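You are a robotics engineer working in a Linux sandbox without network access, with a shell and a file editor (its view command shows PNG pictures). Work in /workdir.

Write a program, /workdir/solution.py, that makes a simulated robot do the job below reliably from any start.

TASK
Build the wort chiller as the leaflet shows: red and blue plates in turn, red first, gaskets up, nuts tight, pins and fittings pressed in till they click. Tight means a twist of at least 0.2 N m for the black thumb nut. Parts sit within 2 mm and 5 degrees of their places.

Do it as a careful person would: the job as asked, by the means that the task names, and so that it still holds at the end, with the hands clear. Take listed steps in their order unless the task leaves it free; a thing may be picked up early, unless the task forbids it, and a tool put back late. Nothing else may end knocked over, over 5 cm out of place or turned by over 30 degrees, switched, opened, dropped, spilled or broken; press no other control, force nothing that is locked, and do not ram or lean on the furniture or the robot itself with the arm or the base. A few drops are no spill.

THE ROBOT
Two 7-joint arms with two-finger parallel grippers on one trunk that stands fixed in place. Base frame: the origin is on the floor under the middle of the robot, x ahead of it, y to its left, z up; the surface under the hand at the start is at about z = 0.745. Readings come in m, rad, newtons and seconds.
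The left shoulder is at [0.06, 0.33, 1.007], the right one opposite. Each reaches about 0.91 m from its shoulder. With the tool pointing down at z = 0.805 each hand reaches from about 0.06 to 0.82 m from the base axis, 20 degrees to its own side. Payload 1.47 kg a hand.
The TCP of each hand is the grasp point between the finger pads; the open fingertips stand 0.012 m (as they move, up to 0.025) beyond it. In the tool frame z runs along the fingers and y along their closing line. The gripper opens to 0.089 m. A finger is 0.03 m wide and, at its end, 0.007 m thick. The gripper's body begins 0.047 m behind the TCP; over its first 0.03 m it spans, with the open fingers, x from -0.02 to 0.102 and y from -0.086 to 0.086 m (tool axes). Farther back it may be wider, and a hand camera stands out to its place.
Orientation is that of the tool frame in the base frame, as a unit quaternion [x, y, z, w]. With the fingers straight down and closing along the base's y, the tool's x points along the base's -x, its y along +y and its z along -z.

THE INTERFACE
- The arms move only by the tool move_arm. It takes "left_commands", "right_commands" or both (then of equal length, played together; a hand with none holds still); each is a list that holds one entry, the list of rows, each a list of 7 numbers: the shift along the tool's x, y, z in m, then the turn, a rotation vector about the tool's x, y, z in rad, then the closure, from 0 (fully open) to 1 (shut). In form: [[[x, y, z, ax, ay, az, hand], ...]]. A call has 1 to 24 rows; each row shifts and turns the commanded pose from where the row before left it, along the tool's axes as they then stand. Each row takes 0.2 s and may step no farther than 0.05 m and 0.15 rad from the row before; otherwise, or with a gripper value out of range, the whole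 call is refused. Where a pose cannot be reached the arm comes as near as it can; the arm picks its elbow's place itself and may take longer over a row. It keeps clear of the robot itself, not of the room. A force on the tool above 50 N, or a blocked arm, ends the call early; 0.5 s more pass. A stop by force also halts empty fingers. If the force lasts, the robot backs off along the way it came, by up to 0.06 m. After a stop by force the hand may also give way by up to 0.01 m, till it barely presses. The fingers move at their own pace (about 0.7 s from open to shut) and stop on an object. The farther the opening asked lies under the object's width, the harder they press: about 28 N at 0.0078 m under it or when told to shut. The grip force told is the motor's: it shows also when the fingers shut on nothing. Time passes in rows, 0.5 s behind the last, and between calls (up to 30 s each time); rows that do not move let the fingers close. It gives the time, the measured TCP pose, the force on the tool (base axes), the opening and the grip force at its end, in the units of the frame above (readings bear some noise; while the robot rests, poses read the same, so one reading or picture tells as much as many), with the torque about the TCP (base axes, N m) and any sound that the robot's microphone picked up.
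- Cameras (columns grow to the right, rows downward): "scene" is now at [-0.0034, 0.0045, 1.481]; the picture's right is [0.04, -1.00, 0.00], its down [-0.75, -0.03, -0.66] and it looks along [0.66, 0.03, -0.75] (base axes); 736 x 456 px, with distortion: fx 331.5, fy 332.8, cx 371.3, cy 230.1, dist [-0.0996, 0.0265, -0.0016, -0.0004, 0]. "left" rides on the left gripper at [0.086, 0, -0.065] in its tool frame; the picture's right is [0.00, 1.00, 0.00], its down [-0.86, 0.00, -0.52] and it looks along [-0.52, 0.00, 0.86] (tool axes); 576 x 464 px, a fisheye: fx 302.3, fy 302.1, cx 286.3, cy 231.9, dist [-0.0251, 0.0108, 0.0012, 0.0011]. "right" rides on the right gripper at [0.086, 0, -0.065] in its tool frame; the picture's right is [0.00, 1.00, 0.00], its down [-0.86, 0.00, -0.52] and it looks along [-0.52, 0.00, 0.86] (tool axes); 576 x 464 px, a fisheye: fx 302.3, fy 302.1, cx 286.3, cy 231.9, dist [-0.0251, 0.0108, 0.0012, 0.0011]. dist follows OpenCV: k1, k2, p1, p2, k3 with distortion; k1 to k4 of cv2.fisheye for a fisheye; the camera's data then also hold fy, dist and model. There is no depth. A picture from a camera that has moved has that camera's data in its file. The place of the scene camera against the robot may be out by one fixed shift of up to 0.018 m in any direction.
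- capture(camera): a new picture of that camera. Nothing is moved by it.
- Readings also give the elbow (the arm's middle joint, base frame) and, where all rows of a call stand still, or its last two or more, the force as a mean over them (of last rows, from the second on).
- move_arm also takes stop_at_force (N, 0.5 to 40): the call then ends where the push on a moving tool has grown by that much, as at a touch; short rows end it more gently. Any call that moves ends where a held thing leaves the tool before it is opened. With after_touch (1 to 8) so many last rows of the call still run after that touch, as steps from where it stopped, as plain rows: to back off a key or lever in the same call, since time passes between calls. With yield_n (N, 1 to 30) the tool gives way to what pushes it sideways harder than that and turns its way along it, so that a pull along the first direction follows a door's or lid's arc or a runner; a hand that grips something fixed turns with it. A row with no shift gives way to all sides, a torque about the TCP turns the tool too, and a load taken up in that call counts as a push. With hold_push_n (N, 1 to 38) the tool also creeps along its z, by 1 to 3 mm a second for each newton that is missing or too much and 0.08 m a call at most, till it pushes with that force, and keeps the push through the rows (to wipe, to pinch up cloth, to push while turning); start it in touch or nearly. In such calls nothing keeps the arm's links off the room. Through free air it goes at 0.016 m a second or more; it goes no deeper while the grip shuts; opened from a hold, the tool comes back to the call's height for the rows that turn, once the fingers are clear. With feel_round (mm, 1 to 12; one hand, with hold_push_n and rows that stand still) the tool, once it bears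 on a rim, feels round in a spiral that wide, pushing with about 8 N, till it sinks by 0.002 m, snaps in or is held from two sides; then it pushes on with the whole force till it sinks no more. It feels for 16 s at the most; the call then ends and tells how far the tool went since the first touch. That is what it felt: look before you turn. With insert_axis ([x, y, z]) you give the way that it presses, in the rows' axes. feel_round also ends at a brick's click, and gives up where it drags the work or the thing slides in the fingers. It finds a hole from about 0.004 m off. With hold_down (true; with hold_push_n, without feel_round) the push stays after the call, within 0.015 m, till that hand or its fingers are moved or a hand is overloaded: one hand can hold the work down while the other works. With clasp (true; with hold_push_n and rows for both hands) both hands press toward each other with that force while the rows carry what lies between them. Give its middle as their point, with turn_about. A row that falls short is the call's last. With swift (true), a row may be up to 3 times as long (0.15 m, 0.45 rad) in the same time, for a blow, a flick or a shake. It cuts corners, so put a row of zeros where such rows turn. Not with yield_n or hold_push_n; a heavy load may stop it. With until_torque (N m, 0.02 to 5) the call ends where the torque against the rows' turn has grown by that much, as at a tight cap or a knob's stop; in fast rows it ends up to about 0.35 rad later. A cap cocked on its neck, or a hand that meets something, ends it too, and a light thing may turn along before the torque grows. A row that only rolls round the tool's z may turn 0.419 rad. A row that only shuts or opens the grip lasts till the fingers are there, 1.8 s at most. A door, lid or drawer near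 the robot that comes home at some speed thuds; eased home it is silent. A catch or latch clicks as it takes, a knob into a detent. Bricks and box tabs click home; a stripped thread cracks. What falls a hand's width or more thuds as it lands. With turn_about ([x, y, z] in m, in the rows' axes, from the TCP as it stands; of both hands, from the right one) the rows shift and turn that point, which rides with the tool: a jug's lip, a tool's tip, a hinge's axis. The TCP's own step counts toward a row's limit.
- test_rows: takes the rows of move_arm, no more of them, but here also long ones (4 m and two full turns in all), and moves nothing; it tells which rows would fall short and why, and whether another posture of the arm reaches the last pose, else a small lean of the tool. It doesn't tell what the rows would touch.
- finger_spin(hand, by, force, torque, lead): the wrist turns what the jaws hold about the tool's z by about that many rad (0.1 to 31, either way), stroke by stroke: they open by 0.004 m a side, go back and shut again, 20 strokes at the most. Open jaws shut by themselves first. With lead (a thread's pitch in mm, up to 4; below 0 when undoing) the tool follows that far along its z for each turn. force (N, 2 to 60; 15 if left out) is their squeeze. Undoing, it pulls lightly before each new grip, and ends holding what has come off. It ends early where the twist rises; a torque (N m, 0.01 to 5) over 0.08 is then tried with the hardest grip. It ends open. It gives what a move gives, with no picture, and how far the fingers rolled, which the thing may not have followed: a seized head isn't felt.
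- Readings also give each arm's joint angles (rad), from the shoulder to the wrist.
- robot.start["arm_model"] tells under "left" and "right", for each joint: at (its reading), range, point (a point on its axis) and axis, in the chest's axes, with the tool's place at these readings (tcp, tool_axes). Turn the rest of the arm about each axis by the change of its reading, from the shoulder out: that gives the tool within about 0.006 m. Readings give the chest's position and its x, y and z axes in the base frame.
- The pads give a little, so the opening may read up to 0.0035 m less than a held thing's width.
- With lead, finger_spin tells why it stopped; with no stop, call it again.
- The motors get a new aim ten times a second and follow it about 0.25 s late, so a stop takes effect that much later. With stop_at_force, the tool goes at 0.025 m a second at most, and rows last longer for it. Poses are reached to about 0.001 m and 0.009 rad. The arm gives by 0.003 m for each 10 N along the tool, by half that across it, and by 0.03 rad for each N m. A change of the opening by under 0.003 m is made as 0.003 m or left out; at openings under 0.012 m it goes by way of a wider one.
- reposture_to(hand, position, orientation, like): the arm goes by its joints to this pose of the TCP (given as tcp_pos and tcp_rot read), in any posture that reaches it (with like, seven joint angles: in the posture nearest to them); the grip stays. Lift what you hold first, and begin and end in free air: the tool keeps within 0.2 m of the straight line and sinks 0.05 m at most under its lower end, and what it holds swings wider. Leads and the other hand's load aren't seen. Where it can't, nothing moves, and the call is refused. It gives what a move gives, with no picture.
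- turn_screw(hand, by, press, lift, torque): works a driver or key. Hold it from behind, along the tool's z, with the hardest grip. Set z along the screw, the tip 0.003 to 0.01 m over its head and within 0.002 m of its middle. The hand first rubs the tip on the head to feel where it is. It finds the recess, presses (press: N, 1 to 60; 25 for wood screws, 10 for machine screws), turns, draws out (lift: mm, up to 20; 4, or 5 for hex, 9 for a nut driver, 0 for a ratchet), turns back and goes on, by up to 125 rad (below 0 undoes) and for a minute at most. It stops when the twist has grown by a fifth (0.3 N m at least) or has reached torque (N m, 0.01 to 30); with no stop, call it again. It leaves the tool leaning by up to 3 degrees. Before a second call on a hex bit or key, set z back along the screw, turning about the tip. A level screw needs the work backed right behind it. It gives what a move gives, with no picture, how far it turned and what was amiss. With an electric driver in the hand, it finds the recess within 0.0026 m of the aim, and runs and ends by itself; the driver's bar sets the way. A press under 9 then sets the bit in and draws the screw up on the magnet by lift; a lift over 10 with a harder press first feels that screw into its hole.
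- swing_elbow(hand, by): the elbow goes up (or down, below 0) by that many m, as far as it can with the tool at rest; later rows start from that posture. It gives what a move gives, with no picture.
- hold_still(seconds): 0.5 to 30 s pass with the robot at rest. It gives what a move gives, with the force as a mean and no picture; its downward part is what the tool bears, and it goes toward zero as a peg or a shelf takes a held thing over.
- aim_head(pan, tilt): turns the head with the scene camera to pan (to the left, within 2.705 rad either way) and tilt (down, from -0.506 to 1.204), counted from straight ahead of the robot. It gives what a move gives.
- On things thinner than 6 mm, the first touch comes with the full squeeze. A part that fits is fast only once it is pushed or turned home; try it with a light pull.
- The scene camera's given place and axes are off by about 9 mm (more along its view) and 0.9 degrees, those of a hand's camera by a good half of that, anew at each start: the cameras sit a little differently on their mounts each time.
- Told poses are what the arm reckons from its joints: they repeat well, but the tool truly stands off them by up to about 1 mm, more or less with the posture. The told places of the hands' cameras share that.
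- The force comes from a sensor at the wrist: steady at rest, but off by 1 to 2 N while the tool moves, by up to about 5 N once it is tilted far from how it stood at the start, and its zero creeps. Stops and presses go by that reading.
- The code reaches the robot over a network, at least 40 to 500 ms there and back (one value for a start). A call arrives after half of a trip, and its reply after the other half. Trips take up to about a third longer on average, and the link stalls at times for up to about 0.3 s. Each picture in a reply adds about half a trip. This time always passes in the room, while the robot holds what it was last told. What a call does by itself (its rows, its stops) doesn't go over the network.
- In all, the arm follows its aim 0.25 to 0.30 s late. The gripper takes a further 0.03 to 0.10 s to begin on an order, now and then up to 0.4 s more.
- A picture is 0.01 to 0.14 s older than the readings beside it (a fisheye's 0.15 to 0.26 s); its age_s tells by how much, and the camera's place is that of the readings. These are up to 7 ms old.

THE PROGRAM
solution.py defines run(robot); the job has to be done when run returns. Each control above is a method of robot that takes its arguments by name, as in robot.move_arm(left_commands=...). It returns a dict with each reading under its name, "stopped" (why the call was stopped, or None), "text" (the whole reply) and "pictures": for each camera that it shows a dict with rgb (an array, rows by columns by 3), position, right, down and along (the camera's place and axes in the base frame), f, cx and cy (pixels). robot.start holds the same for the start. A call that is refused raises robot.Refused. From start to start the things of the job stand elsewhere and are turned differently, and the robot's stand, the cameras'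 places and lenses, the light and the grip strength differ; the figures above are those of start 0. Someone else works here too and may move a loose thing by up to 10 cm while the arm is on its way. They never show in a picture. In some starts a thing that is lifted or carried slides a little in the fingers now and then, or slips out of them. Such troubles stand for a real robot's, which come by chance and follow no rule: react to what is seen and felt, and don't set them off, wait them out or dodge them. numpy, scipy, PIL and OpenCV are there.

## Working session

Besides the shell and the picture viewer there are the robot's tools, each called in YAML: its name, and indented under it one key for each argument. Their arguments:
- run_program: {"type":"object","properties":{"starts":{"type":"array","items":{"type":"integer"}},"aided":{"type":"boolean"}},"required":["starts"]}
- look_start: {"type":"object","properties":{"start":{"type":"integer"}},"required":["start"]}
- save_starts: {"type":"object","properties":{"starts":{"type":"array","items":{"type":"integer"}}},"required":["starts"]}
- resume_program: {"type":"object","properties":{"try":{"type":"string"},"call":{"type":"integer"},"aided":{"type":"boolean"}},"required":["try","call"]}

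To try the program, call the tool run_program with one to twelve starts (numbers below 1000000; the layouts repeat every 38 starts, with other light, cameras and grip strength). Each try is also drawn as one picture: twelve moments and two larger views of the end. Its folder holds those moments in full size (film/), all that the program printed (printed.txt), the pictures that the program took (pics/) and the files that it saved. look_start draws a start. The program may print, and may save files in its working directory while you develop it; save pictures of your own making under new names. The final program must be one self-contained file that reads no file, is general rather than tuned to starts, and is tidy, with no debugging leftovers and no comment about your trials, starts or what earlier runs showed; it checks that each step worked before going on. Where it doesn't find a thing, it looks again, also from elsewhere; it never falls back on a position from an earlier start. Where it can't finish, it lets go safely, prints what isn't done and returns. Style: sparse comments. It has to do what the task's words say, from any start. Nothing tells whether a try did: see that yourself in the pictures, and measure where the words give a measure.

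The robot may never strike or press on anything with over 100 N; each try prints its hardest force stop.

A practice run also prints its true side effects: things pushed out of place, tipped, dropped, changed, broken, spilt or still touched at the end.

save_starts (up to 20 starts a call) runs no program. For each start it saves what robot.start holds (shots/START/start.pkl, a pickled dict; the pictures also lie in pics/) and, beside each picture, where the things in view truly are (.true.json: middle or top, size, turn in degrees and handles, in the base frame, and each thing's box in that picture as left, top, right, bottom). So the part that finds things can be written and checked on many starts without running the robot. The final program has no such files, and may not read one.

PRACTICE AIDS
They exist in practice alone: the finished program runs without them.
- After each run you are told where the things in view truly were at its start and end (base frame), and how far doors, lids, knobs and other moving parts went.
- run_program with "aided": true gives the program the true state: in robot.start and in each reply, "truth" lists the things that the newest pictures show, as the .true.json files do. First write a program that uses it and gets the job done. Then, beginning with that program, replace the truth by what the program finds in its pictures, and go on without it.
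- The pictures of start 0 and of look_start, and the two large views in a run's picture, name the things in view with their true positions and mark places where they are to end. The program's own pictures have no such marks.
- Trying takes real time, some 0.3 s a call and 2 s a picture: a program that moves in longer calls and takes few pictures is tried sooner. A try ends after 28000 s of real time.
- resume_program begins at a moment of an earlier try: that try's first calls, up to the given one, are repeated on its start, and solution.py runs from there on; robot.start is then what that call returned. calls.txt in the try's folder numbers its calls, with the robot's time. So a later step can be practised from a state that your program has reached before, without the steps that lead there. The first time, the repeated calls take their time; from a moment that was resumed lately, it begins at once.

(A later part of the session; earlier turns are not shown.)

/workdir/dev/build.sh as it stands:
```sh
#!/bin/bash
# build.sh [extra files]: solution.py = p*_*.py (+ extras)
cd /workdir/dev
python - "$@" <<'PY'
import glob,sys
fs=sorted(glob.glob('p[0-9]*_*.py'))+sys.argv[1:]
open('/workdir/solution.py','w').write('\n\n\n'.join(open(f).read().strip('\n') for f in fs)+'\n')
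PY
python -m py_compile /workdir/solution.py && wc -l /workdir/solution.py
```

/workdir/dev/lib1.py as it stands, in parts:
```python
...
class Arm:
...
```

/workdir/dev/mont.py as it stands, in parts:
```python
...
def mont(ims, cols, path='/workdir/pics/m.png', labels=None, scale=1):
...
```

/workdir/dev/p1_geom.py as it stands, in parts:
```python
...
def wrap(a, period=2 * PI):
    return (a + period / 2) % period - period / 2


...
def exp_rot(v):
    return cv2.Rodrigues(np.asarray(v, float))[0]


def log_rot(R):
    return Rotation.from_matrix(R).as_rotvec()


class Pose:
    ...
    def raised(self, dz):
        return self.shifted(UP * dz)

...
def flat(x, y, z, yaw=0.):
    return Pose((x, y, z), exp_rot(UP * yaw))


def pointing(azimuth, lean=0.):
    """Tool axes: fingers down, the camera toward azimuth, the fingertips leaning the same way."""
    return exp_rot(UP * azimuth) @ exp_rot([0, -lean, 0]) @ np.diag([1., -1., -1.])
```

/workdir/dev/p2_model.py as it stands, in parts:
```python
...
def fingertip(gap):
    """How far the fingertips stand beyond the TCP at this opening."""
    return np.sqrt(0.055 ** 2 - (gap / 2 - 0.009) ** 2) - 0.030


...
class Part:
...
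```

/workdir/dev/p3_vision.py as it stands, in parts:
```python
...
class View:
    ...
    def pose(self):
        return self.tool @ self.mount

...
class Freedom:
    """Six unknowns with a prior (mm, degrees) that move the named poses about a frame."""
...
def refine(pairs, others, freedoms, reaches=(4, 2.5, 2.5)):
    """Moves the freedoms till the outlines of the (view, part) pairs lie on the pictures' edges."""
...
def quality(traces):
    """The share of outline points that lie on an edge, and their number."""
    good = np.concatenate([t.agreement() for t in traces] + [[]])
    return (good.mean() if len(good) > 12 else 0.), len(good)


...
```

```bash
cd /workdir/dev; cat > x0.py <<'EOF'
import pickle
np.set_printoptions(precision=4, suppress=True, linewidth=200)
D = np.radians
G0={'left':([79.041,-2.532,-63.025],[-6.242,-4.302,1.8]),'right':([88.965,-2.008,-65.707],[0.754,-8.461,-10.058])}
def setup(robot):
    arms=[]
    if 'arm_model' not in robot.start:
        robot.start['arm_model']=pickle.load(open('/workdir/shots/0/start.pkl','rb'))['arm_model']
    for side in ('left','right'):
        a=Arm(robot,side); p,r=G0[side]; a.mount=Pose(np.array(p)*MM,NOMINAL_MOUNT.R@exp_rot(np.array(r)*MM)); arms.append(a)
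    return arms
def world0():
    T=0.745
    W={'base':Part('base',flat(.676,.007,T,D(-75))),'cover':Part('cover',flat(.783,-.25,T,D(-96))),'holder':Part('holder',flat(.6267,.2732,T,D(-87.8))),
       'pin0':Part('pin',flat(.627,.274,.751)),'pin1':Part('pin',flat(.625,.329,.751))}
    W['thermo']=Part('thermometer',W['holder'].pose@flat(.055,0,.029))
    for i,p in enumerate([(0.538,0.097),(0.582,0.149),(0.563,0.263),(0.562,0.339)]): W['nut%d'%i]=Part('nut',flat(*p,T))
    for i,p in enumerate([(0.774,0.213,5),(0.76,0.383,5),(0.598,-0.245,1),(0.6,-0.33,1)]): W['red%d'%i]=Part('red plate',flat(*p[:2],.76,D(p[2])))
    for i,p in enumerate([(0.767,0.298,5),(0.754,0.467,5),(0.597,-0.16,1),(0.602,-0.415,1)]): W['blue%d'%i]=Part('blue plate',flat(*p[:2],.76,D(p[2])))
    W['rf0']=Part('red fitting',flat(.6175,.4173,T))
    return W
SHOTS=[]
def snap(a,name=''):
    v=a.look(); SHOTS.append(dict(v.data,tcp=v.tool.p,gap=v.gap,side=a.side,name=name)); pickle.dump(SHOTS,open('shots.pkl','wb')); return v
def jump(a,p,az,lean=0):
    g=p if isinstance(p,Pose) else Pose(p,pointing(D(az),D(lean))); q=a.posture(g); assert q is not None,('no posture',g.p,az,lean); a.jump(g,q); say(a,'jump')
def say(a,name,full=False):
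    e=(a.pose.p-a.aim.p)*1000
    print(name,a.side,'p',a.pose.p,'err',e.round(1),(log_rot(a.pose.R@a.aim.R.T)*1000).round(1),'F',a.force,'gap',a.gap,a.stopped)
    extra=[l for l in a.text.split('\n') if not l.startswith(('left_','right_','time_s','chest','head pan'))]
    if extra: print('    |',' | '.join(extra))
def fit(v,part,W,sig=(3,3,.3,.1,.1,2),reaches=(8,4,2.5,2.5)):
    p0=part.pose; f=Freedom(part.pose,sig,[(part,'pose')]); tr=refine([(x,part) for x in (v if isinstance(v,list) else [v])],list(W.values()),[f],reaches)
    print('fit',part.kind,part.pose.p,'d',((part.pose.p-p0.p)*1000).round(2),'yaw %.2f tilt %.2f'%(np.degrees(part.pose.yaw),np.degrees(part.pose.tilt)),quality(tr))
EOF
cat > x4.py <<'EOF'
def run(robot):
    L,R=setup(robot); W=world0(); base=W['base']
    jump(R,[0.45,-0.33,1.02],0); jump(L,[0.45,0.3,1.02],0)
    jump(L,[0.62,0.03,0.88],15); v1=snap(L,'base'); fit(v1,base,W)
    pin=W['pin0']
    jump(L,[0.627,0.274,0.87],-60); L.grip(0.03)
    v=snap(L,'pin'); fit(v,pin,W)
    top=pin.pose.p+UP*PIN_L
    g=Pose(top+UP*(fingertip(0.008)-0.025),pointing(D(-60)))
    L.move(g.raised(0.035)); say(L,'above'); v=snap(L,'pin'); fit(v,pin,W)
    g=Pose(pin.pose.p+UP*(PIN_L+fingertip(0.008)-0.025),pointing(D(-60)))
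    L.move(g,stop_at_force=8); say(L,'down')
    L.grip(0); say(L,'shut'); held=L.pose.inv()@pin.pose
    for k in range(3): L.move(L.aim.raised(0.004)); L.rest(); say(L,'lift')
    L.move(L.aim.raised(0.06)); say(L,'up')
    pin.pose=L.pose@held; v=snap(L,'held'); fit(v,pin,W,(1,1,1,2,2,.01)); print('held',(v.tool.inv()@pin.pose).p,held.p)
    hole=base.pose((-PIN_X,0,BASE_H))
    g=Pose(hole+UP*0.08,np.eye(3)); tool=Pose(hole+UP*(0.045+PIN_L),pointing(D(-60)))
    L.move(tool); say(L,'over'); pin.pose=L.pose@held; v=snap(L,'over'); fit(v,base,W)
    hole=base.pose((-PIN_X,0,BASE_H))
    d=L.aim.R@held.p
    tool=Pose(hole-d+UP*0.008,L.aim.R); L.move(tool); say(L,'near'); pin.pose=L.pose@held
    v=snap(L,'near'); fit(v,base,W); fit(v,pin,W,(1,1,1,2,2,.01)); held=v.tool.inv()@pin.pose
    hole=base.pose((-PIN_X,0,BASE_H)); d=L.aim.R@held.p; print('hole',hole,'foot',pin.pose.p)
    tool=Pose(hole-d,L.aim.R); L.move(tool.raised(0.003)); say(L,'3mm')
    for k in range(24):
        L.move(tool.raised(0.002-0.001*k)); L.rest(); say(L,'depth %d'%(k-2))
        if L.force[2]>38: break
    snap(L,'in')
    L.grip(0.02); say(L,'open'); L.move(L.aim.raised(0.06)); v=snap(L,'after')
    pin.pose=flat(*hole).raised(-0.012); fit(v,pin,W,(1,1,8,1,1,.01),(12,8,4,2.5))
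    jump(L,[0.56,0.05,0.83],0,35); v=snap(L,'side'); fit(v,pin,W,(1,1,8,1,1,.01))
    jump(L,[0.5,0.2,0.95],0)
    jump(R,[0.55,-0.05,0.98],90,60); snap(R,'hand')
    jump(R,[0.45,-0.33,1.02],0)
EOF
./build.sh x0.py x4.py
```

```text
597 /workdir/solution.py
```

run_program:
  starts: [0]

```text
start 0: the program ran to its end; ended at 101 s after 92 calls; force stops 0; side effects: none; picture: runs/006_start0/film.png
truly, at the start (base frame, m): chiller base middle [0.676, 0.007, 0.789], turned -75.0 degrees; red chiller plate middle [0.774, 0.213, 0.762], turned 5.0 degrees; blue chiller plate middle [0.597, -0.16, 0.762], turned 1.0 degrees; red chiller plate middle [0.76, 0.383, 0.762], turned 5.0 degrees; blue chiller plate middle [0.767, 0.298, 0.762], turned 5.0 degrees; red chiller plate middle [0.6, -0.33, 0.762], turned 1.0 degrees; blue chiller plate middle [0.602, -0.415, 0.762], turned 1.0 degrees; red chiller plate middle [0.598, -0.245, 0.762], turned 1.0 degrees; blue chiller plate middle [0.754, 0.467, 0.762], turned 5.0 degrees; chiller cover plate middle [0.783, -0.25, 0.762], turned -96.0 degrees; brass guide pin middle [0.625, 0.329, 0.779], turned -88.0 degrees; brass guide pin middle [0.627, 0.274, 0.779], turned -88.0 degrees; black thumb nut middle [0.562, 0.339, 0.753], turned -92.0 degrees; black thumb nut middle [0.563, 0.263, 0.753], turned -113.0 degrees; black thumb nut middle [0.538, 0.097, 0.753], turned -91.0 degrees; black thumb nut middle [0.582, 0.149, 0.753], turned -84.0 degrees
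truly, at the end (base frame, m): chiller base middle [0.675, 0.006, 0.789], turned -74.0 degrees; red chiller plate middle [0.774, 0.213, 0.762], turned 5.0 degrees; blue chiller plate middle [0.597, -0.16, 0.762], turned 1.0 degrees; red chiller plate middle [0.76, 0.383, 0.762], turned 5.0 degrees; blue chiller plate middle [0.767, 0.298, 0.762], turned 5.0 degrees; red chiller plate middle [0.6, -0.33, 0.762], turned 1.0 degrees; blue chiller plate middle [0.602, -0.415, 0.762], turned 1.0 degrees; red chiller plate middle [0.598, -0.245, 0.762], turned 1.0 degrees; blue chiller plate middle [0.754, 0.467, 0.762], turned 5.0 degrees; chiller cover plate middle [0.783, -0.25, 0.762], turned -96.0 degrees; brass guide pin middle [0.625, 0.329, 0.779], turned -88.0 degrees; brass guide pin middle [0.658, 0.069, 0.785], turned -86.0 degrees; black thumb nut middle [0.562, 0.339, 0.753], turned -92.0 degrees; black thumb nut middle [0.563, 0.263, 0.753], turned -113.0 degrees; black thumb nut middle [0.538, 0.097, 0.753], turned -91.0 degrees; black thumb nut middle [0.582, 0.149, 0.753], turned -84.0 degrees
587 0.0691 0.8207] err [0.3 0.9 1.7] [ 2.5 -3.7 -2.8] F [0.8 0.8 2.2] gap 0.0079 None
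depth 7 left p [0.6585 0.0689 0.8196] err [0.1 0.7 1.6] [ 3.2 -6.5 -2.8] F [2.3 1.5 2.4] gap 0.0079 None
depth 8 left p [0.6586 0.069  0.8189] err [0.2 0.8 1.9] [ 0.7 -2.7 -4.5] F [0.9 1.2 3.1] gap 0.0079 None
depth 9 left p [0.6587 0.069  0.8187] err [0.3 0.8 2.7] [ 3.5 -2.  -4.5] F [0.4 1.3 4. ] gap 0.0079 None
depth 10 left p [0.6584 0.0688 0.8184] err [0.  0.6 3.4] [ 2.2 -8.2 -4.5] F [1.5 1.1 4.3] gap 0.0079 None
depth 11 left p [0.6587 0.0689 0.8173] err [0.3 0.7 3.3] [ 3.5 -2.  -2.8] F [-0.5  1.8  6. ] gap 0.0079 None
depth 12 left p [0.6586 0.069  0.8172] err [0.2 0.8 4.2] [ 2.5 -3.7 -2.8] F [0.4 1.6 6.4] gap 0.0079 None
depth 13 left p [0.6587 0.0689 0.8155] err [0.3 0.7 3.5] [ 3.5 -2.  -2.8] F [-0.5  1.6  6.2] gap 0.0079 None
depth 14 left p [0.6585 0.069  0.8151] err [0.1 0.8 4.1] [ 2.5 -3.7 -2.8] F [0.7 1.7 6. ] gap 0.0079 None
depth 15 left p [0.6587 0.0689 0.8132] err [0.3 0.7 3.2] [ 3.5 -2.  -2.8] F [-0.7  1.9  6.1] gap 0.0079 None
depth 16 left p [0.6586 0.069  0.8132] err [0.2 0.8 4.2] [ 2.5 -3.7 -2.8] F [0.3 2.  6.6] gap 0.0079 None
depth 17 left p [0.6586 0.069  0.8132] err [0.2 0.8 5.2] [ 2.5 -3.7 -2.8] F [-0.5  2.2  8.3] gap 0.0079 None
depth 18 left p [0.6586 0.069  0.8132] err [0.2 0.8 6.2] [ 2.5 -3.7 -2.8] F [-0.9  2.7  9.5] gap 0.0079 None
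depth 19 left p [0.6587 0.0689 0.8132] err [0.3 0.7 7.2] [ 2.5 -3.7 -2.8] F [-1.7  2.8 10.9] gap 0.0079 None
depth 20 left p [0.6588 0.0689 0.8132] err [0.4 0.7 8.2] [ 2.5 -3.7 -2.8] F [-2.5  3.2 12.3] gap 0.0079 None
depth 21 left p [0.6589 0.0688 0.8131] err [0.5 0.6 9.1] [ 2.5 -3.7 -2.8] F [-3.   3.5 13.6] gap 0.0079 None
open left p [0.6589 0.0686 0.813 ] err [0.5 0.4 9. ] [ 0.7 -2.7 -2.8] F [ 0.1 -0.2  0.4] gap 0.0196 None
    | left joints allow a turn about the tool's z of: [2.793, -4.014]
fit pin [0.6584 0.0694 0.7543] d [-0.15  0.15 -2.08] yaw 0.00 tilt 0.24 (np.float64(0.4418604651162791), 43)
jump left p [0.5596 0.0501 0.8299] err [-0.4  0.1 -0.1] [-1.3 -0.4 -2.5] F [0.5 0.2 0.5] gap 0.0196 None
fit pin [0.6587 0.0692 0.7533] d [ 0.38 -0.23 -1.01] yaw 0.00 tilt 0.59 (np.float64(1.0), 36)
jump left p [0.5001 0.2004 0.95  ] err [0.1 0.4 0. ] [-2.  0.  0.] F [ 0.2 -0.1  0. ] gap 0.0196 None
jump right p [ 0.5499 -0.0495  0.9797] err [-0.1  0.5 -0.3] [3.6 0.5 1.9] F [ 0.9 -0.3  1.4] gap 0.0889 None
jump right p [ 0.4503 -0.3301  1.0203] err [ 0.3 -0.1  0.3] [ 4. -2. -4.] F [-0.1  0.2 -0.2] gap 0.0889 None
```

```bash
cd /workdir; head -64 runs/006_start0/printed.txt | grep -v "joints allow" | cut -c1-260; cat > dev/sh.py <<'EOF'
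import sys,pickle,glob
from mont import mont
d=sorted(glob.glob('/workdir/runs/*'))[-1] if sys.argv[1]=='-' else glob.glob('/workdir/runs/%s*'%sys.argv[1])[0]
S=pickle.load(open(d+'/shots.pkl','rb')); print([(i,c['name']) for i,c in enumerate(S)])
k=[int(a) for a in sys.argv[2].split(',')] if len(sys.argv)>2 else range(len(S))
mont([S[i]['rgb'] for i in k],3,labels=['%d %s'%(i,S[i]['name']) for i in k],scale=float(sys.argv[3]) if len(sys.argv)>3 else 1)
EOF
cd dev; python sh.py - 2,3,5,6,8,9
```

```text
jump right p [ 0.4498 -0.3307  1.0204] err [-0.2 -0.7  0.4] [ 4. -2.  0.] F [0.  0.  0.1] gap 0.0889 None
jump left p [0.45   0.3004 1.0195] err [ 0.   0.4 -0.5] [-2.  2. -2.] F [ 0.  -0.2  0. ] gap 0.0889 None
jump left p [0.6198 0.0299 0.8795] err [-0.2 -0.1 -0.5] [ 5.9  0.8 -1.2] F [ 0.1 -0.3 -0.1] gap 0.0889 None
fit base [0.6752 0.0058 0.7445] d [-0.84 -1.18 -0.5 ] yaw -75.34 tilt 0.03 (np.float64(0.8403361344537815), 476)
jump left p [0.627  0.2739 0.8698] err [ 0.  -0.1 -0.2] [ 1.7 -1.  -4.5] F [ 0.3 -0.1 -0.2] gap 0.0889 None
fit pin [0.6276 0.273  0.751 ] d [ 0.56 -1.03 -0.02] yaw 0.00 tilt 0.00 (np.float64(0.5675675675675675), 37)
above left p [0.6273 0.2724 0.8411] err [-0.3 -0.6 -0.7] [ 0.   0.  -4.5] F [ 0.  -0.1 -0.5] gap 0.0304 None
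fit pin [0.6274 0.274  0.751 ] d [-0.18  1.03  0.  ] yaw 0.00 tilt 0.00 (np.float64(0.5777777777777777), 45)
down left p [0.627  0.2739 0.8062] err [-0.4 -0.1 -0.6] [ 1.7 -1.  -4.5] F [0.  0.  0.1] gap 0.0304 None
shut left p [0.6274 0.2736 0.8073] err [ 0.  -0.4  0.5] [ 1.7 -1.  -4.5] F [-0.2 -0.5  1.5] gap 0.0079 None
lift left p [0.6274 0.2736 0.8102] err [ 0.  -0.4 -0.6] [ 1.7 -1.  -4.5] F [-0.1 -0.2 -0.4] gap 0.0079 None
lift left p [0.6273 0.2736 0.8148] err [-0.1 -0.4  0. ] [ 1.7 -1.  -4.5] F [ 0.  -0.1 -0.7] gap 0.0079 None
lift left p [0.6275 0.2738 0.8185] err [ 0.1 -0.2 -0.3] [ 1.7 -1.  -4.5] F [-0.2 -0.1 -0.3] gap 0.0079 None
up left p [0.6279 0.2738 0.879 ] err [ 0.5 -0.2  0.2] [ 1.7 -1.  -4.5] F [ 0.1 -0.3 -0.2] gap 0.0079 None
fit pin [0.6275 0.2741 0.8228] d [-0.42 -0.07  0.08] yaw 0.00 tilt 0.69 (np.float64(0.75), 20)
held [-0.0001 -0.0005  0.0561] [-0.0003 -0.0001  0.0563]
over left p [0.6584 0.0695 0.8704] err [-0.3  0.8  0.9] [ 2.5 -3.7 -4.5] F [ 0.   0.  -0.1] gap 0.0079 None
fit base [0.6754 0.0064 0.7446] d [0.25 0.54 0.12] yaw -75.14 tilt 0.06 (np.float64(0.8842443729903537), 311)
near left p [0.6583 0.0694 0.8325] err [-0.5  0.5 -0.5] [ 1.7 -1.  -4.5] F [-0.3 -0.2 -0.3] gap 0.0079 None
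fit base [0.6746 0.0063 0.7443] d [-0.81 -0.07 -0.3 ] yaw -75.65 tilt 0.08 (np.float64(0.875), 288)
fit pin [0.6585 0.0704 0.7763] d [0.21 0.62 0.11] yaw 0.00 tilt 0.69 (np.float64(0.8181818181818182), 22)
hole [0.6585 0.0692 0.7684] foot [0.6585 0.0704 0.7763]
3mm left p [0.6584 0.0681 0.8281] err [ 0.  -0.1  0.1] [ 1.7 -1.  -4.5] F [ 0.3 -0.2 -0.3] gap 0.0079 None
depth -2 left p [0.6583 0.0686 0.8268] err [-0.1  0.4 -0.2] [ 1.7 -1.  -4.5] F [ 0.   0.  -0.4] gap 0.0079 None
depth -1 left p [0.6583 0.0686 0.8268] err [-0.1  0.4  0.8] [ 1.7 -1.  -4.5] F [ 0.1  0.1 -0.4] gap 0.0079 None
depth 0 left p [0.6584 0.0686 0.8259] err [0.  0.4 0.9] [ 1.7 -1.  -4.5] F [ 0.1  0.  -0.3] gap 0.0079 None
depth 1 left p [0.6583 0.0686 0.8245] err [-0.1  0.4  0.5] [ 1.7 -1.  -4.5] F [-0.1 -0.1 -0.2] gap 0.0079 None
depth 2 left p [0.6585 0.0691 0.8235] err [0.1 0.9 0.5] [ 2.5 -3.7 -4.5] F [ 1.1  0.9 -0.3] gap 0.0079 None
depth 3 left p [0.6589 0.0693 0.8225] err [0.5 1.1 0.5] [ 1.7 -1.  -4.5] F [0.5 0.5 0.3] gap 0.0079 None
depth 4 left p [0.6587 0.0692 0.822 ] err [0.3 1.  1. ] [ 4.2 -4.7 -4.5] F [2.  1.8 0.8] gap 0.0079 None
depth 5 left p [0.6587 0.0691 0.8207] err [0.3 0.9 0.7] [ 2.5 -3.7 -2.8] F [0.8 0.7 2.2] gap 0.0079 None
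depth 6 left p [0.6587 0.0691 0.8207] err [0.3 0.9 1.7] [ 2.5 -3.7 -2.8] F [0.8 0.8 2.2] gap 0.0079 None
depth 7 left p [0.6585 0.0689 0.8196] err [0.1 0.7 1.6] [ 3.2 -6.5 -2.8] F [2.3 1.5 2.4] gap 0.0079 None
depth 8 left p [0.6586 0.069  0.8189] err [0.2 0.8 1.9] [ 0.7 -2.7 -4.5] F [0.9 1.2 3.1] gap 0.0079 None
depth 9 left p [0.6587 0.069  0.8187] err [0.3 0.8 2.7] [ 3.5 -2.  -4.5] F [0.4 1.3 4. ] gap 0.0079 None
depth 10 left p [0.6584 0.0688 0.8184] err [0.  0.6 3.4] [ 2.2 -8.2 -4.5] F [1.5 1.1 4.3] gap 0.0079 None
depth 11 left p [0.6587 0.0689 0.8173] err [0.3 0.7 3.3] [ 3.5 -2.  -2.8] F [-0.5  1.8  6. ] gap 0.0079 None
depth 12 left p [0.6586 0.069  0.8172] err [0.2 0.8 4.2] [ 2.5 -3.7 -2.8] F [0.4 1.6 6.4] gap 0.0079 None
depth 13 left p [0.6587 0.0689 0.8155] err [0.3 0.7 3.5] [ 3.5 -2.  -2.8] F [-0.5  1.6  6.2] gap 0.0079 None
depth 14 left p [0.6585 0.069  0.8151] err [0.1 0.8 4.1] [ 2.5 -3.7 -2.8] F [0.7 1.7 6. ] gap 0.0079 None
depth 15 left p [0.6587 0.0689 0.8132] err [0.3 0.7 3.2] [ 3.5 -2.  -2.8] F [-0.7  1.9  6.1] gap 0.0079 None
depth 16 left p [0.6586 0.069  0.8132] err [0.2 0.8 4.2] [ 2.5 -3.7 -2.8] F [0.3 2.  6.6] gap 0.0079 None
depth 17 left p [0.6586 0.069  0.8132] err [0.2 0.8 5.2] [ 2.5 -3.7 -2.8] F [-0.5  2.2  8.3] gap 0.0079 None
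depth 18 left p [0.6586 0.069  0.8132] err [0.2 0.8 6.2] [ 2.5 -3.7 -2.8] F [-0.9  2.7  9.5] gap 0.0079 None
depth 19 left p [0.6587 0.0689 0.8132] err [0.3 0.7 7.2] [ 2.5 -3.7 -2.8] F [-1.7  2.8 10.9] gap 0.0079 None
depth 20 left p [0.6588 0.0689 0.8132] err [0.4 0.7 8.2] [ 2.5 -3.7 -2.8] F [-2.5  3.2 12.3] gap 0.0079 None
depth 21 left p [0.6589 0.0688 0.8131] err [0.5 0.6 9.1] [ 2.5 -3.7 -2.8] F [-3.   3.5 13.6] gap 0.0079 None
open left p [0.6589 0.0686 0.813 ] err [0.5 0.4 9. ] [ 0.7 -2.7 -2.8] F [ 0.1 -0.2  0.4] gap 0.0196 None
fit pin [0.6584 0.0694 0.7543] d [-0.15  0.15 -2.08] yaw 0.00 tilt 0.24 (np.float64(0.4418604651162791), 43)
jump left p [0.5596 0.0501 0.8299] err [-0.4  0.1 -0.1] [-1.3 -0.4 -2.5] F [0.5 0.2 0.5] gap 0.0196 None
fit pin [0.6587 0.0692 0.7533] d [ 0.38 -0.23 -1.01] yaw 0.00 tilt 0.59 (np.float64(1.0), 36)
jump left p [0.5001 0.2004 0.95  ] err [0.1 0.4 0. ] [-2.  0.  0.] F [ 0.2 -0.1  0. ] gap 0.0196 None
jump right p [ 0.5499 -0.0495  0.9797] err [-0.1  0.5 -0.3] [3.6 0.5 1.9] F [ 0.9 -0.3  1.4] gap 0.0889 None
jump right p [ 0.4503 -0.3301  1.0203] err [ 0.3 -0.1  0.3] [ 4. -2. -4.] F [-0.1  0.2 -0.2] gap 0.0889 None
[(0, 'base'), (1, 'pin'), (2, 'pin'), (3, 'held'), (4, 'over'), (5, 'near'), (6, 'in'), (7, 'after'), (8, 'side'), (9, 'hand')]
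```

View /workdir/pics/m.png

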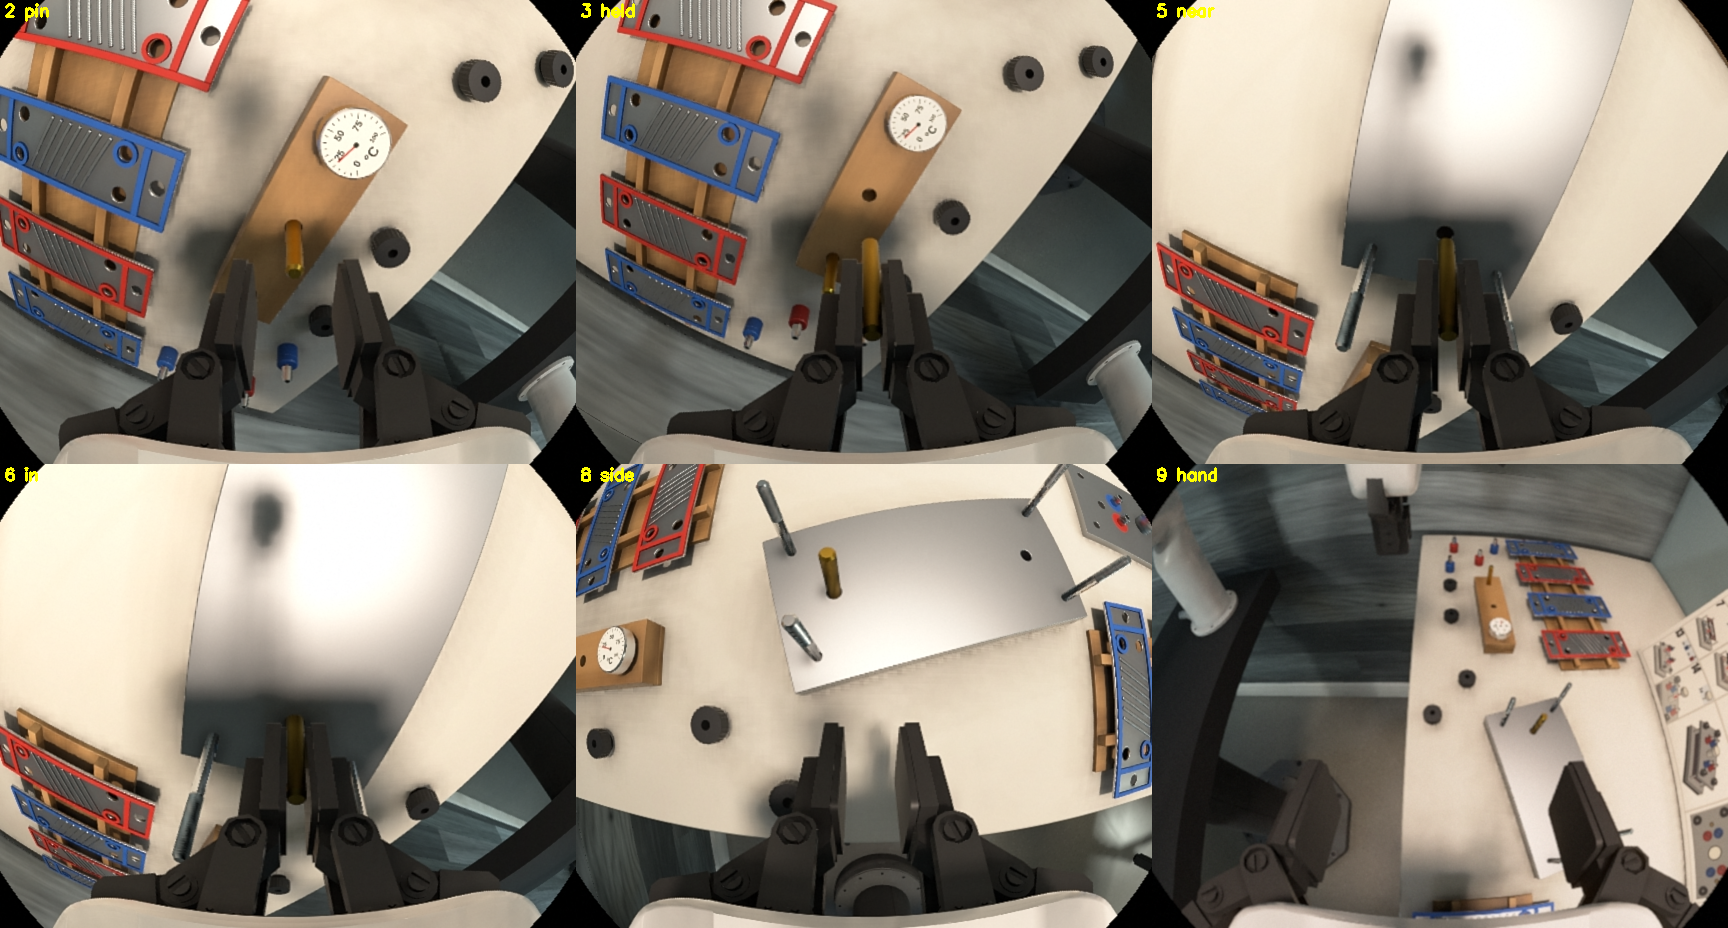

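```bash
cd /workdir; grep -n "|" runs/006_start0/printed.txt | sed 's/left joints allow a turn about the tool.s z of: \[[^]]*\]//' | awk 'length>14'; sed -n 30,34p runs/006_start0/printed.txt | cut -c1-200
```

```text
    | left joints allow a turn about the tool's z of: [2.793, -4.014]
depth -2 left p [0.6583 0.0686 0.8268] err [-0.1  0.4 -0.2] [ 1.7 -1.  -4.5] F [ 0.   0.  -0.4] gap 0.0079 None
depth -1 left p [0.6583 0.0686 0.8268] err [-0.1  0.4  0.8] [ 1.7 -1.  -4.5] F [ 0.1  0.1 -0.4] gap 0.0079 None
depth 0 left p [0.6584 0.0686 0.8259] err [0.  0.4 0.9] [ 1.7 -1.  -4.5] F [ 0.1  0.  -0.3] gap 0.0079 None
depth 1 left p [0.6583 0.0686 0.8245] err [-0.1  0.4  0.5] [ 1.7 -1.  -4.5] F [-0.1 -0.1 -0.2] gap 0.0079 None
```

```bash
cd /workdir/dev; cat >> x0.py <<'EOF'
class Log:
    def __init__(s,r): s.r=r; s.start=r.start; s.Refused=r.Refused; s.n=0
    def __getattr__(s,name):
        def f(**k):
            r=getattr(s.r,name)(**k); s.n+=1
            extra=[l for l in r['text'].split('\n') if l.strip() and not l.startswith(('left_','right_','time_s','chest','head pan')) and 'joints allow' not in l]
            if name!='capture' and (extra or r.get('stopped')): print('   #%d'%s.n,name,'>>',' | '.join(extra),'| stopped:',r.get('stopped'))
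            return r
        return f
def say(a,name,full=False):
    e=(a.pose.p-a.aim.p)*1000
    print(name,a.side[0],a.pose.p,'err',e.round(1),(log_rot(a.pose.R@a.aim.R.T)*1000).round(0),'F',a.force,'gap',a.gap)
def sync(a): a.aim=a.pose
EOF
cat > x5.py <<'EOF'
def put_plate(A,plate,W,az,lean,k,az2):
    base=W['base']
    Rg=pointing(D(az),D(lean))
    def grasp():
        a=plate.pose.yaw+wrap(D(az)-plate.pose.yaw+PI/2,PI)*0+PI*np.round((D(az)-plate.pose.yaw)/PI)
        Rg=pointing(a,D(lean)); depth=fingertip(0.052)*np.cos(D(lean))+0.014*np.sin(D(lean))
        return Pose(plate.pose.p+UP*(-0.002)-Rg[:,2]*(depth/np.cos(D(lean))),Rg)
    g=grasp(); jump(A,g.raised(0.06),0); A.grip(0.066); v=snap(A,'plate'); fit(v,plate,W)
    g=grasp(); A.move(g.raised(0.015)); A.move(g,stop_at_force=6); say(A,'down'); A.grip(0); say(A,'shut'); held=A.pose.inv()@plate.pose
    A.move(A.aim.raised(0.10)); plate.pose=A.pose@held; v=snap(A,'held'); say(A,'up'); fit(v,plate,W,(2,1,1,2,3,1)); held=v.tool.inv()@plate.pose
    def seat():
        s=base.pose@flat(0,0,BASE_H+k*PLATE_H)
        if np.cos(s.yaw-plate.pose.yaw-D(az2-az))<0: s=s@flat(0,0,0,PI)
        return s
    s=seat(); jump(A,s.raised(0.075)@held.inv(),0); plate.pose=A.pose@held
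    v=snap(A,'over'); fit(v,base,W); fit(v,plate,W,(2,1,1,2,3,1)); held=v.tool.inv()@plate.pose
    s=base.pose@flat(0,0,BASE_H+k*PLATE_H,PI*np.round((s.yaw-base.pose.yaw)/PI))
    A.move(s.raised(0.052-k*PLATE_H)@held.inv()); say(A,'near'); snap(A,'near')
    A.move(s.raised(0.03-k*PLATE_H)@held.inv(),stop_at_force=6); say(A,'threaded'); snap(A,'thr')
    A.move(s.raised(-0.002)@held.inv(),stop_at_force=6); say(A,'seated'); print('height over seat',((A.pose@held).p-s.p)*1000)
    A.grip(0.064); sync(A); A.move(A.aim.raised(0.06)); plate.pose=s; v=snap(A,'after'); fit(v,plate,W,(2,2,2,.5,.5,1))
def run(robot):
    robot=Log(robot); L,R=setup(robot); W=world0(); base=W['base']; base.pose=flat(.675,.006,.745,D(-74.3)); L.closure=1-0.02/FULL_GAP
    W['pin0'].pose=base.pose@flat(-PIN_X,0,0.012)
    pin=W['pin1']; lean=D(10)
    grasp=lambda: Pose(pin.pose.p+UP*(PIN_L-0.015)-pointing(0,lean)[:,2]*0.015,pointing(0,lean))
    jump(L,grasp().raised(0.04),0); L.grip(0.03); v=snap(L,'pin'); fit(v,pin,W)
    L.move(grasp(),stop_at_force=8); L.grip(0); say(L,'shut'); held=L.pose.inv()@pin.pose
    L.move(L.aim.raised(0.10))
    seat=lambda: flat(*base.pose((PIN_X,0,BASE_H)),D(-30))
    jump(L,seat().raised(0.07)@held.inv(),0); pin.pose=L.pose@held; v=snap(L,'over'); fit(v,base,W)
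    L.move(seat().raised(0.008)@held.inv()); pin.pose=L.pose@held; v=snap(L,'near'); fit(v,base,W); fit(v,pin,W,(1,1,1,2,2,.01)); held=v.tool.inv()@pin.pose
    goal=Pose(seat().p-L.aim.R@held.p,L.aim.R); L.move(goal.raised(0.003)); say(L,'3mm')
    for F in (4,8,12,12):
        L.move(L.aim.raised(-0.025),stop_at_force=F); say(L,'push %d'%F); print('depth',(goal.p-L.pose.p)[2])
    snap(L,'in'); L.grip(0.02); sync(L); L.move(L.aim.raised(0.06)); pin.pose=seat().raised(-0.012); snap(L,'after')
    jump(L,[0.45,0.3,1.0],0)
    put_plate(R,W['red2'],W,0,8,0,105)
    put_plate(R,W['blue2'],W,0,8,1,105)
    jump(R,[0.45,-0.33,1.02],0)
    put_plate(L,W['red0'],W,0,15,2,-75)
    jump(L,[0.45,0.3,1.0],0)
EOF
./build.sh x0.py x5.py
```

```text
617 /workdir/solution.py
```

resume_program:
  try: "006_start0"
  call: 92

```text
start 0: the program ran to its end; ended at 211 s after 99 calls; force stops 0; side effects: none; picture: runs/007_start0/film.png
truly, at the start (base frame, m): chiller base middle [0.676, 0.007, 0.789], turned -75.0 degrees; red chiller plate middle [0.774, 0.213, 0.762], turned 5.0 degrees; blue chiller plate middle [0.597, -0.16, 0.762], turned 1.0 degrees; red chiller plate middle [0.76, 0.383, 0.762], turned 5.0 degrees; blue chiller plate middle [0.767, 0.298, 0.762], turned 5.0 degrees; red chiller plate middle [0.6, -0.33, 0.762], turned 1.0 degrees; blue chiller plate middle [0.602, -0.415, 0.762], turned 1.0 degrees; red chiller plate middle [0.598, -0.245, 0.762], turned 1.0 degrees; blue chiller plate middle [0.754, 0.467, 0.762], turned 5.0 degrees; chiller cover plate middle [0.783, -0.25, 0.762], turned -96.0 degrees; brass guide pin middle [0.625, 0.329, 0.779], turned -88.0 degrees; brass guide pin middle [0.627, 0.274, 0.779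], turned -88.0 degrees; black thumb nut middle [0.562, 0.339, 0.753], turned -92.0 degrees; black thumb nut middle [0.563, 0.263, 0.753], turned -113.0 degrees; black thumb nut middle [0.538, 0.097, 0.753], turned -91.0 degrees; black thumb nut middle [0.582, 0.149, 0.753], turned -84.0 degrees
truly, at the end (base frame, m): chiller base middle [0.675, 0.006, 0.789], turned -74.0 degrees; red chiller plate middle [0.675, 0.006, 0.78], turned -75.0 degrees; blue chiller plate middle [0.675, 0.006, 0.776], turned 106.0 degrees; red chiller plate middle [0.76, 0.383, 0.762], turned 5.0 degrees; blue chiller plate middle [0.767, 0.298, 0.762], turned 5.0 degrees; red chiller plate middle [0.6, -0.33, 0.762], turned 1.0 degrees; blue chiller plate middle [0.602, -0.415, 0.762], turned 1.0 degrees; red chiller plate middle [0.675, 0.006, 0.771], turned 106.0 degrees; blue chiller plate middle [0.754, 0.467, 0.762], turned 5.0 degrees; chiller cover plate middle [0.783, -0.25, 0.762], turned -96.0 degrees; brass guide pin middle [0.692, -0.056, 0.785], turned -117.0 degrees; brass guide pin middle [0.658, 0.069, 0.785], turned -86.0 degrees; black thumb nut middle [0.562, 0.339, 0.753], turned -92.0 degrees; black thumb nut middle [0.563, 0.263, 0.753], turned -113.0 degrees; black thumb nut middle [0.538, 0.097, 0.753], turned -91.0 degrees; black thumb nut middle [0.582, 0.149, 0.753], turned -84.0 degrees
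210526315789473), 190)
fit blue plate [0.6742 0.0059 0.847 ] d [-0.08 -0.18  0.08] yaw 105.63 tilt 0.25 (np.float64(0.8946378174976481), 1063)
near r [0.6768 0.0031 0.8456] err [1.5 0.2 3.4] [ 3. -3. -0.] F [0.4 0.5 0.1] gap 0.0519
threaded r [0.6752 0.0027 0.8197] err [-0.1 -0.2 -0.5] [2. 2. 0.] F [ 0.1 -0.1 -0.9] gap 0.0519
seated r [0.6759 0.0028 0.796 ] err [ 0.6 -0.1  3.8] [1. 1. 0.] F [-1.9 -1.   4.5] gap 0.0519
height over seat [ 0.5394 -0.1157  1.7804]
fit blue plate [0.6748 0.006  0.7729] d [ 0.4  -0.27  1.06] yaw 105.56 tilt 0.06 (np.float64(0.9050847457627119), 885)
jump r [ 0.4497 -0.3302  1.0201] err [-0.3 -0.2  0.1] [-4. -2.  4.] F [-0.3 -0.2  0.2] gap 0.0645
jump l [0.7672 0.2121 0.8426] err [-0.1 -0.3 -0.6] [-1.  5. -3.] F [0.5 0.  0.2] gap 0.0196
fit red plate [0.7729 0.2127 0.7601] d [-1.1  -0.34  0.08] yaw 4.42 tilt 0.00 (np.float64(0.9822616407982262), 902)
down l [0.7658 0.2122 0.7831] err [-0.4  0.1 -0.1] [ 0. -1. -1.] F [ 0.3  0.2 -0.1] gap 0.066
shut l [0.7657 0.2123 0.7833] err [-0.5  0.2  0.1] [ 0. -1. -1.] F [ 0.1 -0.1  0.1] gap 0.0519
up l [0.7661 0.2124 0.8833] err [-0.1  0.3  0.1] [ 0. -1. -1.] F [ 0.4  0.  -1.3] gap 0.0519
fit red plate [0.7733 0.2128 0.8601] d [ 0.12  0.01 -0.23] yaw 4.55 tilt 0.21 (np.float64(0.9028620988725065), 1153)
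jump l [0.6722 0.0131 0.874 ] err [-0.4 -0.3  0. ] [-1.  1.  5.] F [ 0.   0.2 -1.1] gap 0.0519
fit base [0.6736 0.0064 0.7438] d [-0.81  0.09 -0.09] yaw -74.71 tilt 0.05 (np.float64(0.9219858156028369), 141)
fit red plate [0.6741 0.0067 0.8504] d [ 0.12  0.68 -0.52] yaw -74.21 tilt 0.36 (np.float64(0.8734835355285961), 1154)
near l [0.673  0.0138 0.8443] err [1.  0.3 1.3] [-0.  1. -0.] F [ 0.3  0.3 -1.1] gap 0.0519
threaded l [0.672  0.0138 0.8207] err [ 0.   0.3 -0.3] [-0.  1. -0.] F [ 0.2  0.2 -1. ] gap 0.0519
   #94 move_arm >> stopped in row 1 (left hand): the force on the tool changed by as much as was asked; the commanded pose now lies on the row's line, as far along as the tool got | stopped: stopped in row 1 (left hand): the force on the tool changed by as much as was asked; the commanded pose now lies on the row's line, as far along as the tool got
seated l [0.6722 0.0137 0.802 ] err [0. 0. 0.] [0. 0. 0.] F [ 0.2  0.  -0.1] gap 0.0519
height over seat [0.2391 0.1977 2.981 ]
fit red plate [0.6736 0.0061 0.7783] d [ 0.06 -0.28  2.51] yaw -74.79 tilt 0.04 (np.float64(0.9875846501128668), 886)
jump l [0.4499 0.3    1.0002] err [-0.1  0.   0.2] [ 0. -2. -2.] F [ 0.3 -0.2 -0.2] gap 0.0645
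```

```bash
cd /workdir; head -48 runs/007_start0/printed.txt | cut -c1-300; cd dev; python sh.py - 5,6,7,8,10,16
```

```text
jump l [0.6221 0.3292 0.847 ] err [-0.3  0.2  0.2] [-4.  6.  4.] F [ 0.3 -0.3  0.3] gap 0.0196
fit pin [0.625  0.3284 0.751 ] d [ 0.04 -0.62 -0.01] yaw 0.00 tilt 0.00 (np.float64(0.5652173913043478), 23)
shut l [0.6222 0.3288 0.8065] err [-0.2  0.4 -0.3] [-4.  0.  2.] F [0.3 0.  0.1] gap 0.0079
jump l [ 0.6901 -0.055   0.8944] err [-0.2 -0.2 -0.1] [-2. -2.  2.] F [ 0.2  0.4 -0.2] gap 0.0079
fit base [0.6741 0.0061 0.7449] d [-0.9   0.08 -0.07] yaw -74.71 tilt 0.01 (np.float64(0.9136363636363637), 220)
fit base [0.6741 0.006  0.7447] d [ 0.01 -0.12 -0.21] yaw -74.70 tilt 0.06 (np.float64(0.8652173913043478), 230)
fit pin [ 0.6922 -0.0556  0.777 ] d [0.48 0.87 0.01] yaw -29.78 tilt 0.77 (np.float64(0.8947368421052632), 19)
3mm l [ 0.6885 -0.0558  0.8273] err [ 0.2 -0.   0.2] [-2. -2.  4.] F [0.2 0.2 0. ] gap 0.0079
   #15 move_arm >> stopped in row 1 (left hand): the force on the tool changed by as much as was asked; the commanded pose now lies on the row's line, as far along as the tool got | stopped: stopped in row 1 (left hand): the force on the tool changed by as much as was asked; the commanded pose now l
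push 4 l [ 0.6894 -0.0547  0.8177] err [0. 0. 0.] [0. 0. 0.] F [ 2.1 -0.5 -2.3] gap 0.0079
depth 0.006357574880565098
   #16 move_arm >> stopped in row 1 (left hand): the force on the tool changed by as much as was asked; the commanded pose now lies on the row's line, as far along as the tool got | stopped: stopped in row 1 (left hand): the force on the tool changed by as much as was asked; the commanded pose now l
push 8 l [ 0.6899 -0.0554  0.8167] err [0. 0. 0.] [0. 0. 0.] F [ 3.4 -0.1 -2.5] gap 0.0079
depth 0.007357574880565099
   #17 move_arm >> heard: snap | stopped in row 1 (left hand): the force on the tool changed by as much as was asked; the commanded pose now lies on the row's line, as far along as the tool got | stopped: stopped in row 1 (left hand): the force on the tool changed by as much as was asked; the comman
push 12 l [ 0.6896 -0.0553  0.8123] err [0. 0. 0.] [0. 0. 0.] F [ 3.8 -0.5 -4.2] gap 0.0079
depth 0.011757574880565058
   #18 move_arm >> stopped in row 1 (left hand): the force on the tool changed by as much as was asked; the commanded pose now lies on the row's line, as far along as the tool got | stopped: stopped in row 1 (left hand): the force on the tool changed by as much as was asked; the commanded pose now l
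push 12 l [ 0.6897 -0.0553  0.8122] err [0. 0. 0.] [0. 0. 0.] F [2.8 0.5 0. ] gap 0.0079
depth 0.011857574880565047
jump l [0.4499 0.3007 1.0005] err [-0.1  0.7  0.5] [ 0. -4.  0.] F [0.7 0.1 0.2] gap 0.0196
jump r [ 0.5949 -0.2449  0.8419] err [ 0.3  0.2 -0.1] [-1. -0.  0.] F [ 0.5 -0.6  0.5] gap 0.0889
fit red plate [ 0.5976 -0.2443  0.7599] d [-0.36  0.7  -0.1 ] yaw 1.48 tilt 0.02 (np.float64(0.9783599088838268), 878)
down r [ 0.5943 -0.2446  0.7815] err [ 0.  -0.2 -0.4] [-2. -1.  2.] F [-0.1 -0.1  0.1] gap 0.066
shut r [ 0.5942 -0.2445  0.7817] err [-0.1 -0.1 -0.2] [-2. -1.  2.] F [-0.3 -0.2  0.4] gap 0.0519
up r [ 0.5941 -0.2449  0.8821] err [-0.2 -0.5  0.2] [-2. -1.  2.] F [-0.1 -0.1 -1.1] gap 0.0519
fit red plate [ 0.5977 -0.2449  0.8603] d [ 0.7  -0.02  0.13] yaw 1.59 tilt 0.39 (np.float64(0.8944672131147541), 976)
jump r [0.6745 0.0027 0.8652] err [-0.3  0.4 -0.3] [-0.  2. -3.] F [ 0.1  0.1 -0.9] gap 0.0519
fit base [0.6741 0.0061 0.7442] d [ 0.03  0.17 -0.54] yaw -74.45 tilt 0.03 (np.float64(0.8585365853658536), 205)
fit red plate [0.6739 0.0055 0.8431] d [ 0.12 -0.79 -0.29] yaw 105.06 tilt 0.16 (np.float64(0.8889934148635936), 1063)
near r [0.675  0.0023 0.8419] err [ 0.1 -0.3 -0.4] [-2.  1. -0.] F [ 0.4 -0.3 -1.4] gap 0.0519
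threaded r [0.675  0.0025 0.8204] err [ 0.1 -0.1  0.1] [-2.  1. -0.] F [ 0.   0.  -0.7] gap 0.0519
   #45 move_arm >> stopped in row 1 (right hand): the force on the tool changed by as much as was asked; the commanded pose now lies on the row's line, as far along as the tool got | stopped: stopped in row 1 (right hand): the force on the tool changed by as much as was asked; the commanded pose now
seated r [0.6751 0.0029 0.7931] err [0. 0. 0.] [0. 0. 0.] F [ 0.  -0.3  0.3] gap 0.0519
height over seat [0.1754 0.2432 2.7686]
fit red plate [0.6742 0.0064 0.7685] d [0.11 0.27 0.34] yaw 105.66 tilt 0.14 (np.float64(0.9930232558139535), 860)
jump r [ 0.5937 -0.1601  0.8416] err [ 0.1 -0.  -0.4] [ 1. -3. -5.] F [-0.3 -0.4 -0.1] gap 0.0645
fit blue plate [ 0.5959 -0.1595  0.7602] d [-1.07  0.5   0.16] yaw 1.44 tilt 0.00 (np.float64(0.9853603603603603), 888)
down r [ 0.5923 -0.1594  0.7822] err [-0.2  0.2 -0. ] [ 0. -3. -1.] F [ 0.  -0.2  0. ] gap 0.0645
shut r [ 0.5922 -0.1594  0.7823] err [-0.3  0.2  0.1] [ 2. -3. -3.] F [ 0.4 -0.1  0.3] gap 0.0519
up r [ 0.5927 -0.1597  0.8823] err [ 0.2 -0.1  0.1] [ 2. -3. -1.] F [-0.2 -0.2 -0.9] gap 0.0519
fit blue plate [ 0.5962 -0.1596  0.8601] d [-0.2   0.11 -0.52] yaw 1.43 tilt 0.29 (np.float64(0.9018691588785047), 1070)
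jump r [0.6753 0.0025 0.8691] err [ 0.3 -0.1 -0.2] [ 1.  3. -1.] F [ 0.  -0.4 -0.5] gap 0.0519
fit base [0.6744 0.0063 0.7439] d [ 0.26  0.14 -0.32] yaw -74.41 tilt 0.05 (np.float64(0.9210526315789473), 190)
fit blue plate [0.6742 0.0059 0.847 ] d [-0.08 -0.18  0.08] yaw 105.63 tilt 0.25 (np.float64(0.8946378174976481), 1063)
near r [0.6768 0.0031 0.8456] err [1.5 0.2 3.4] [ 3. -3. -0.] F [0.4 0.5 0.1] gap 0.0519
threaded r [0.6752 0.0027 0.8197] err [-0.1 -0.2 -0.5] [2. 2. 0.] F [ 0.1 -0.1 -0.9] gap 0.0519
seated r [0.6759 0.0028 0.796 ] err [ 0.6 -0.1  3.8] [1. 1. 0.] F [-1.9 -1.   4.5] gap 0.0519
[(0, 'pin'), (1, 'over'), (2, 'near'), (3, 'in'), (4, 'after'), (5, 'plate'), (6, 'held'), (7, 'over'), (8, 'near'), (9, 'thr'), (10, 'after'), (11, 'plate'), (12, 'held'), (13, 'over'), (14, 'near'), (15, 'thr'), (16, 'after'), (17, 'plate'), (18, 'held'), (19, 'over'), (20, 'near'), (21, 'thr'), (22, 'after')]
```

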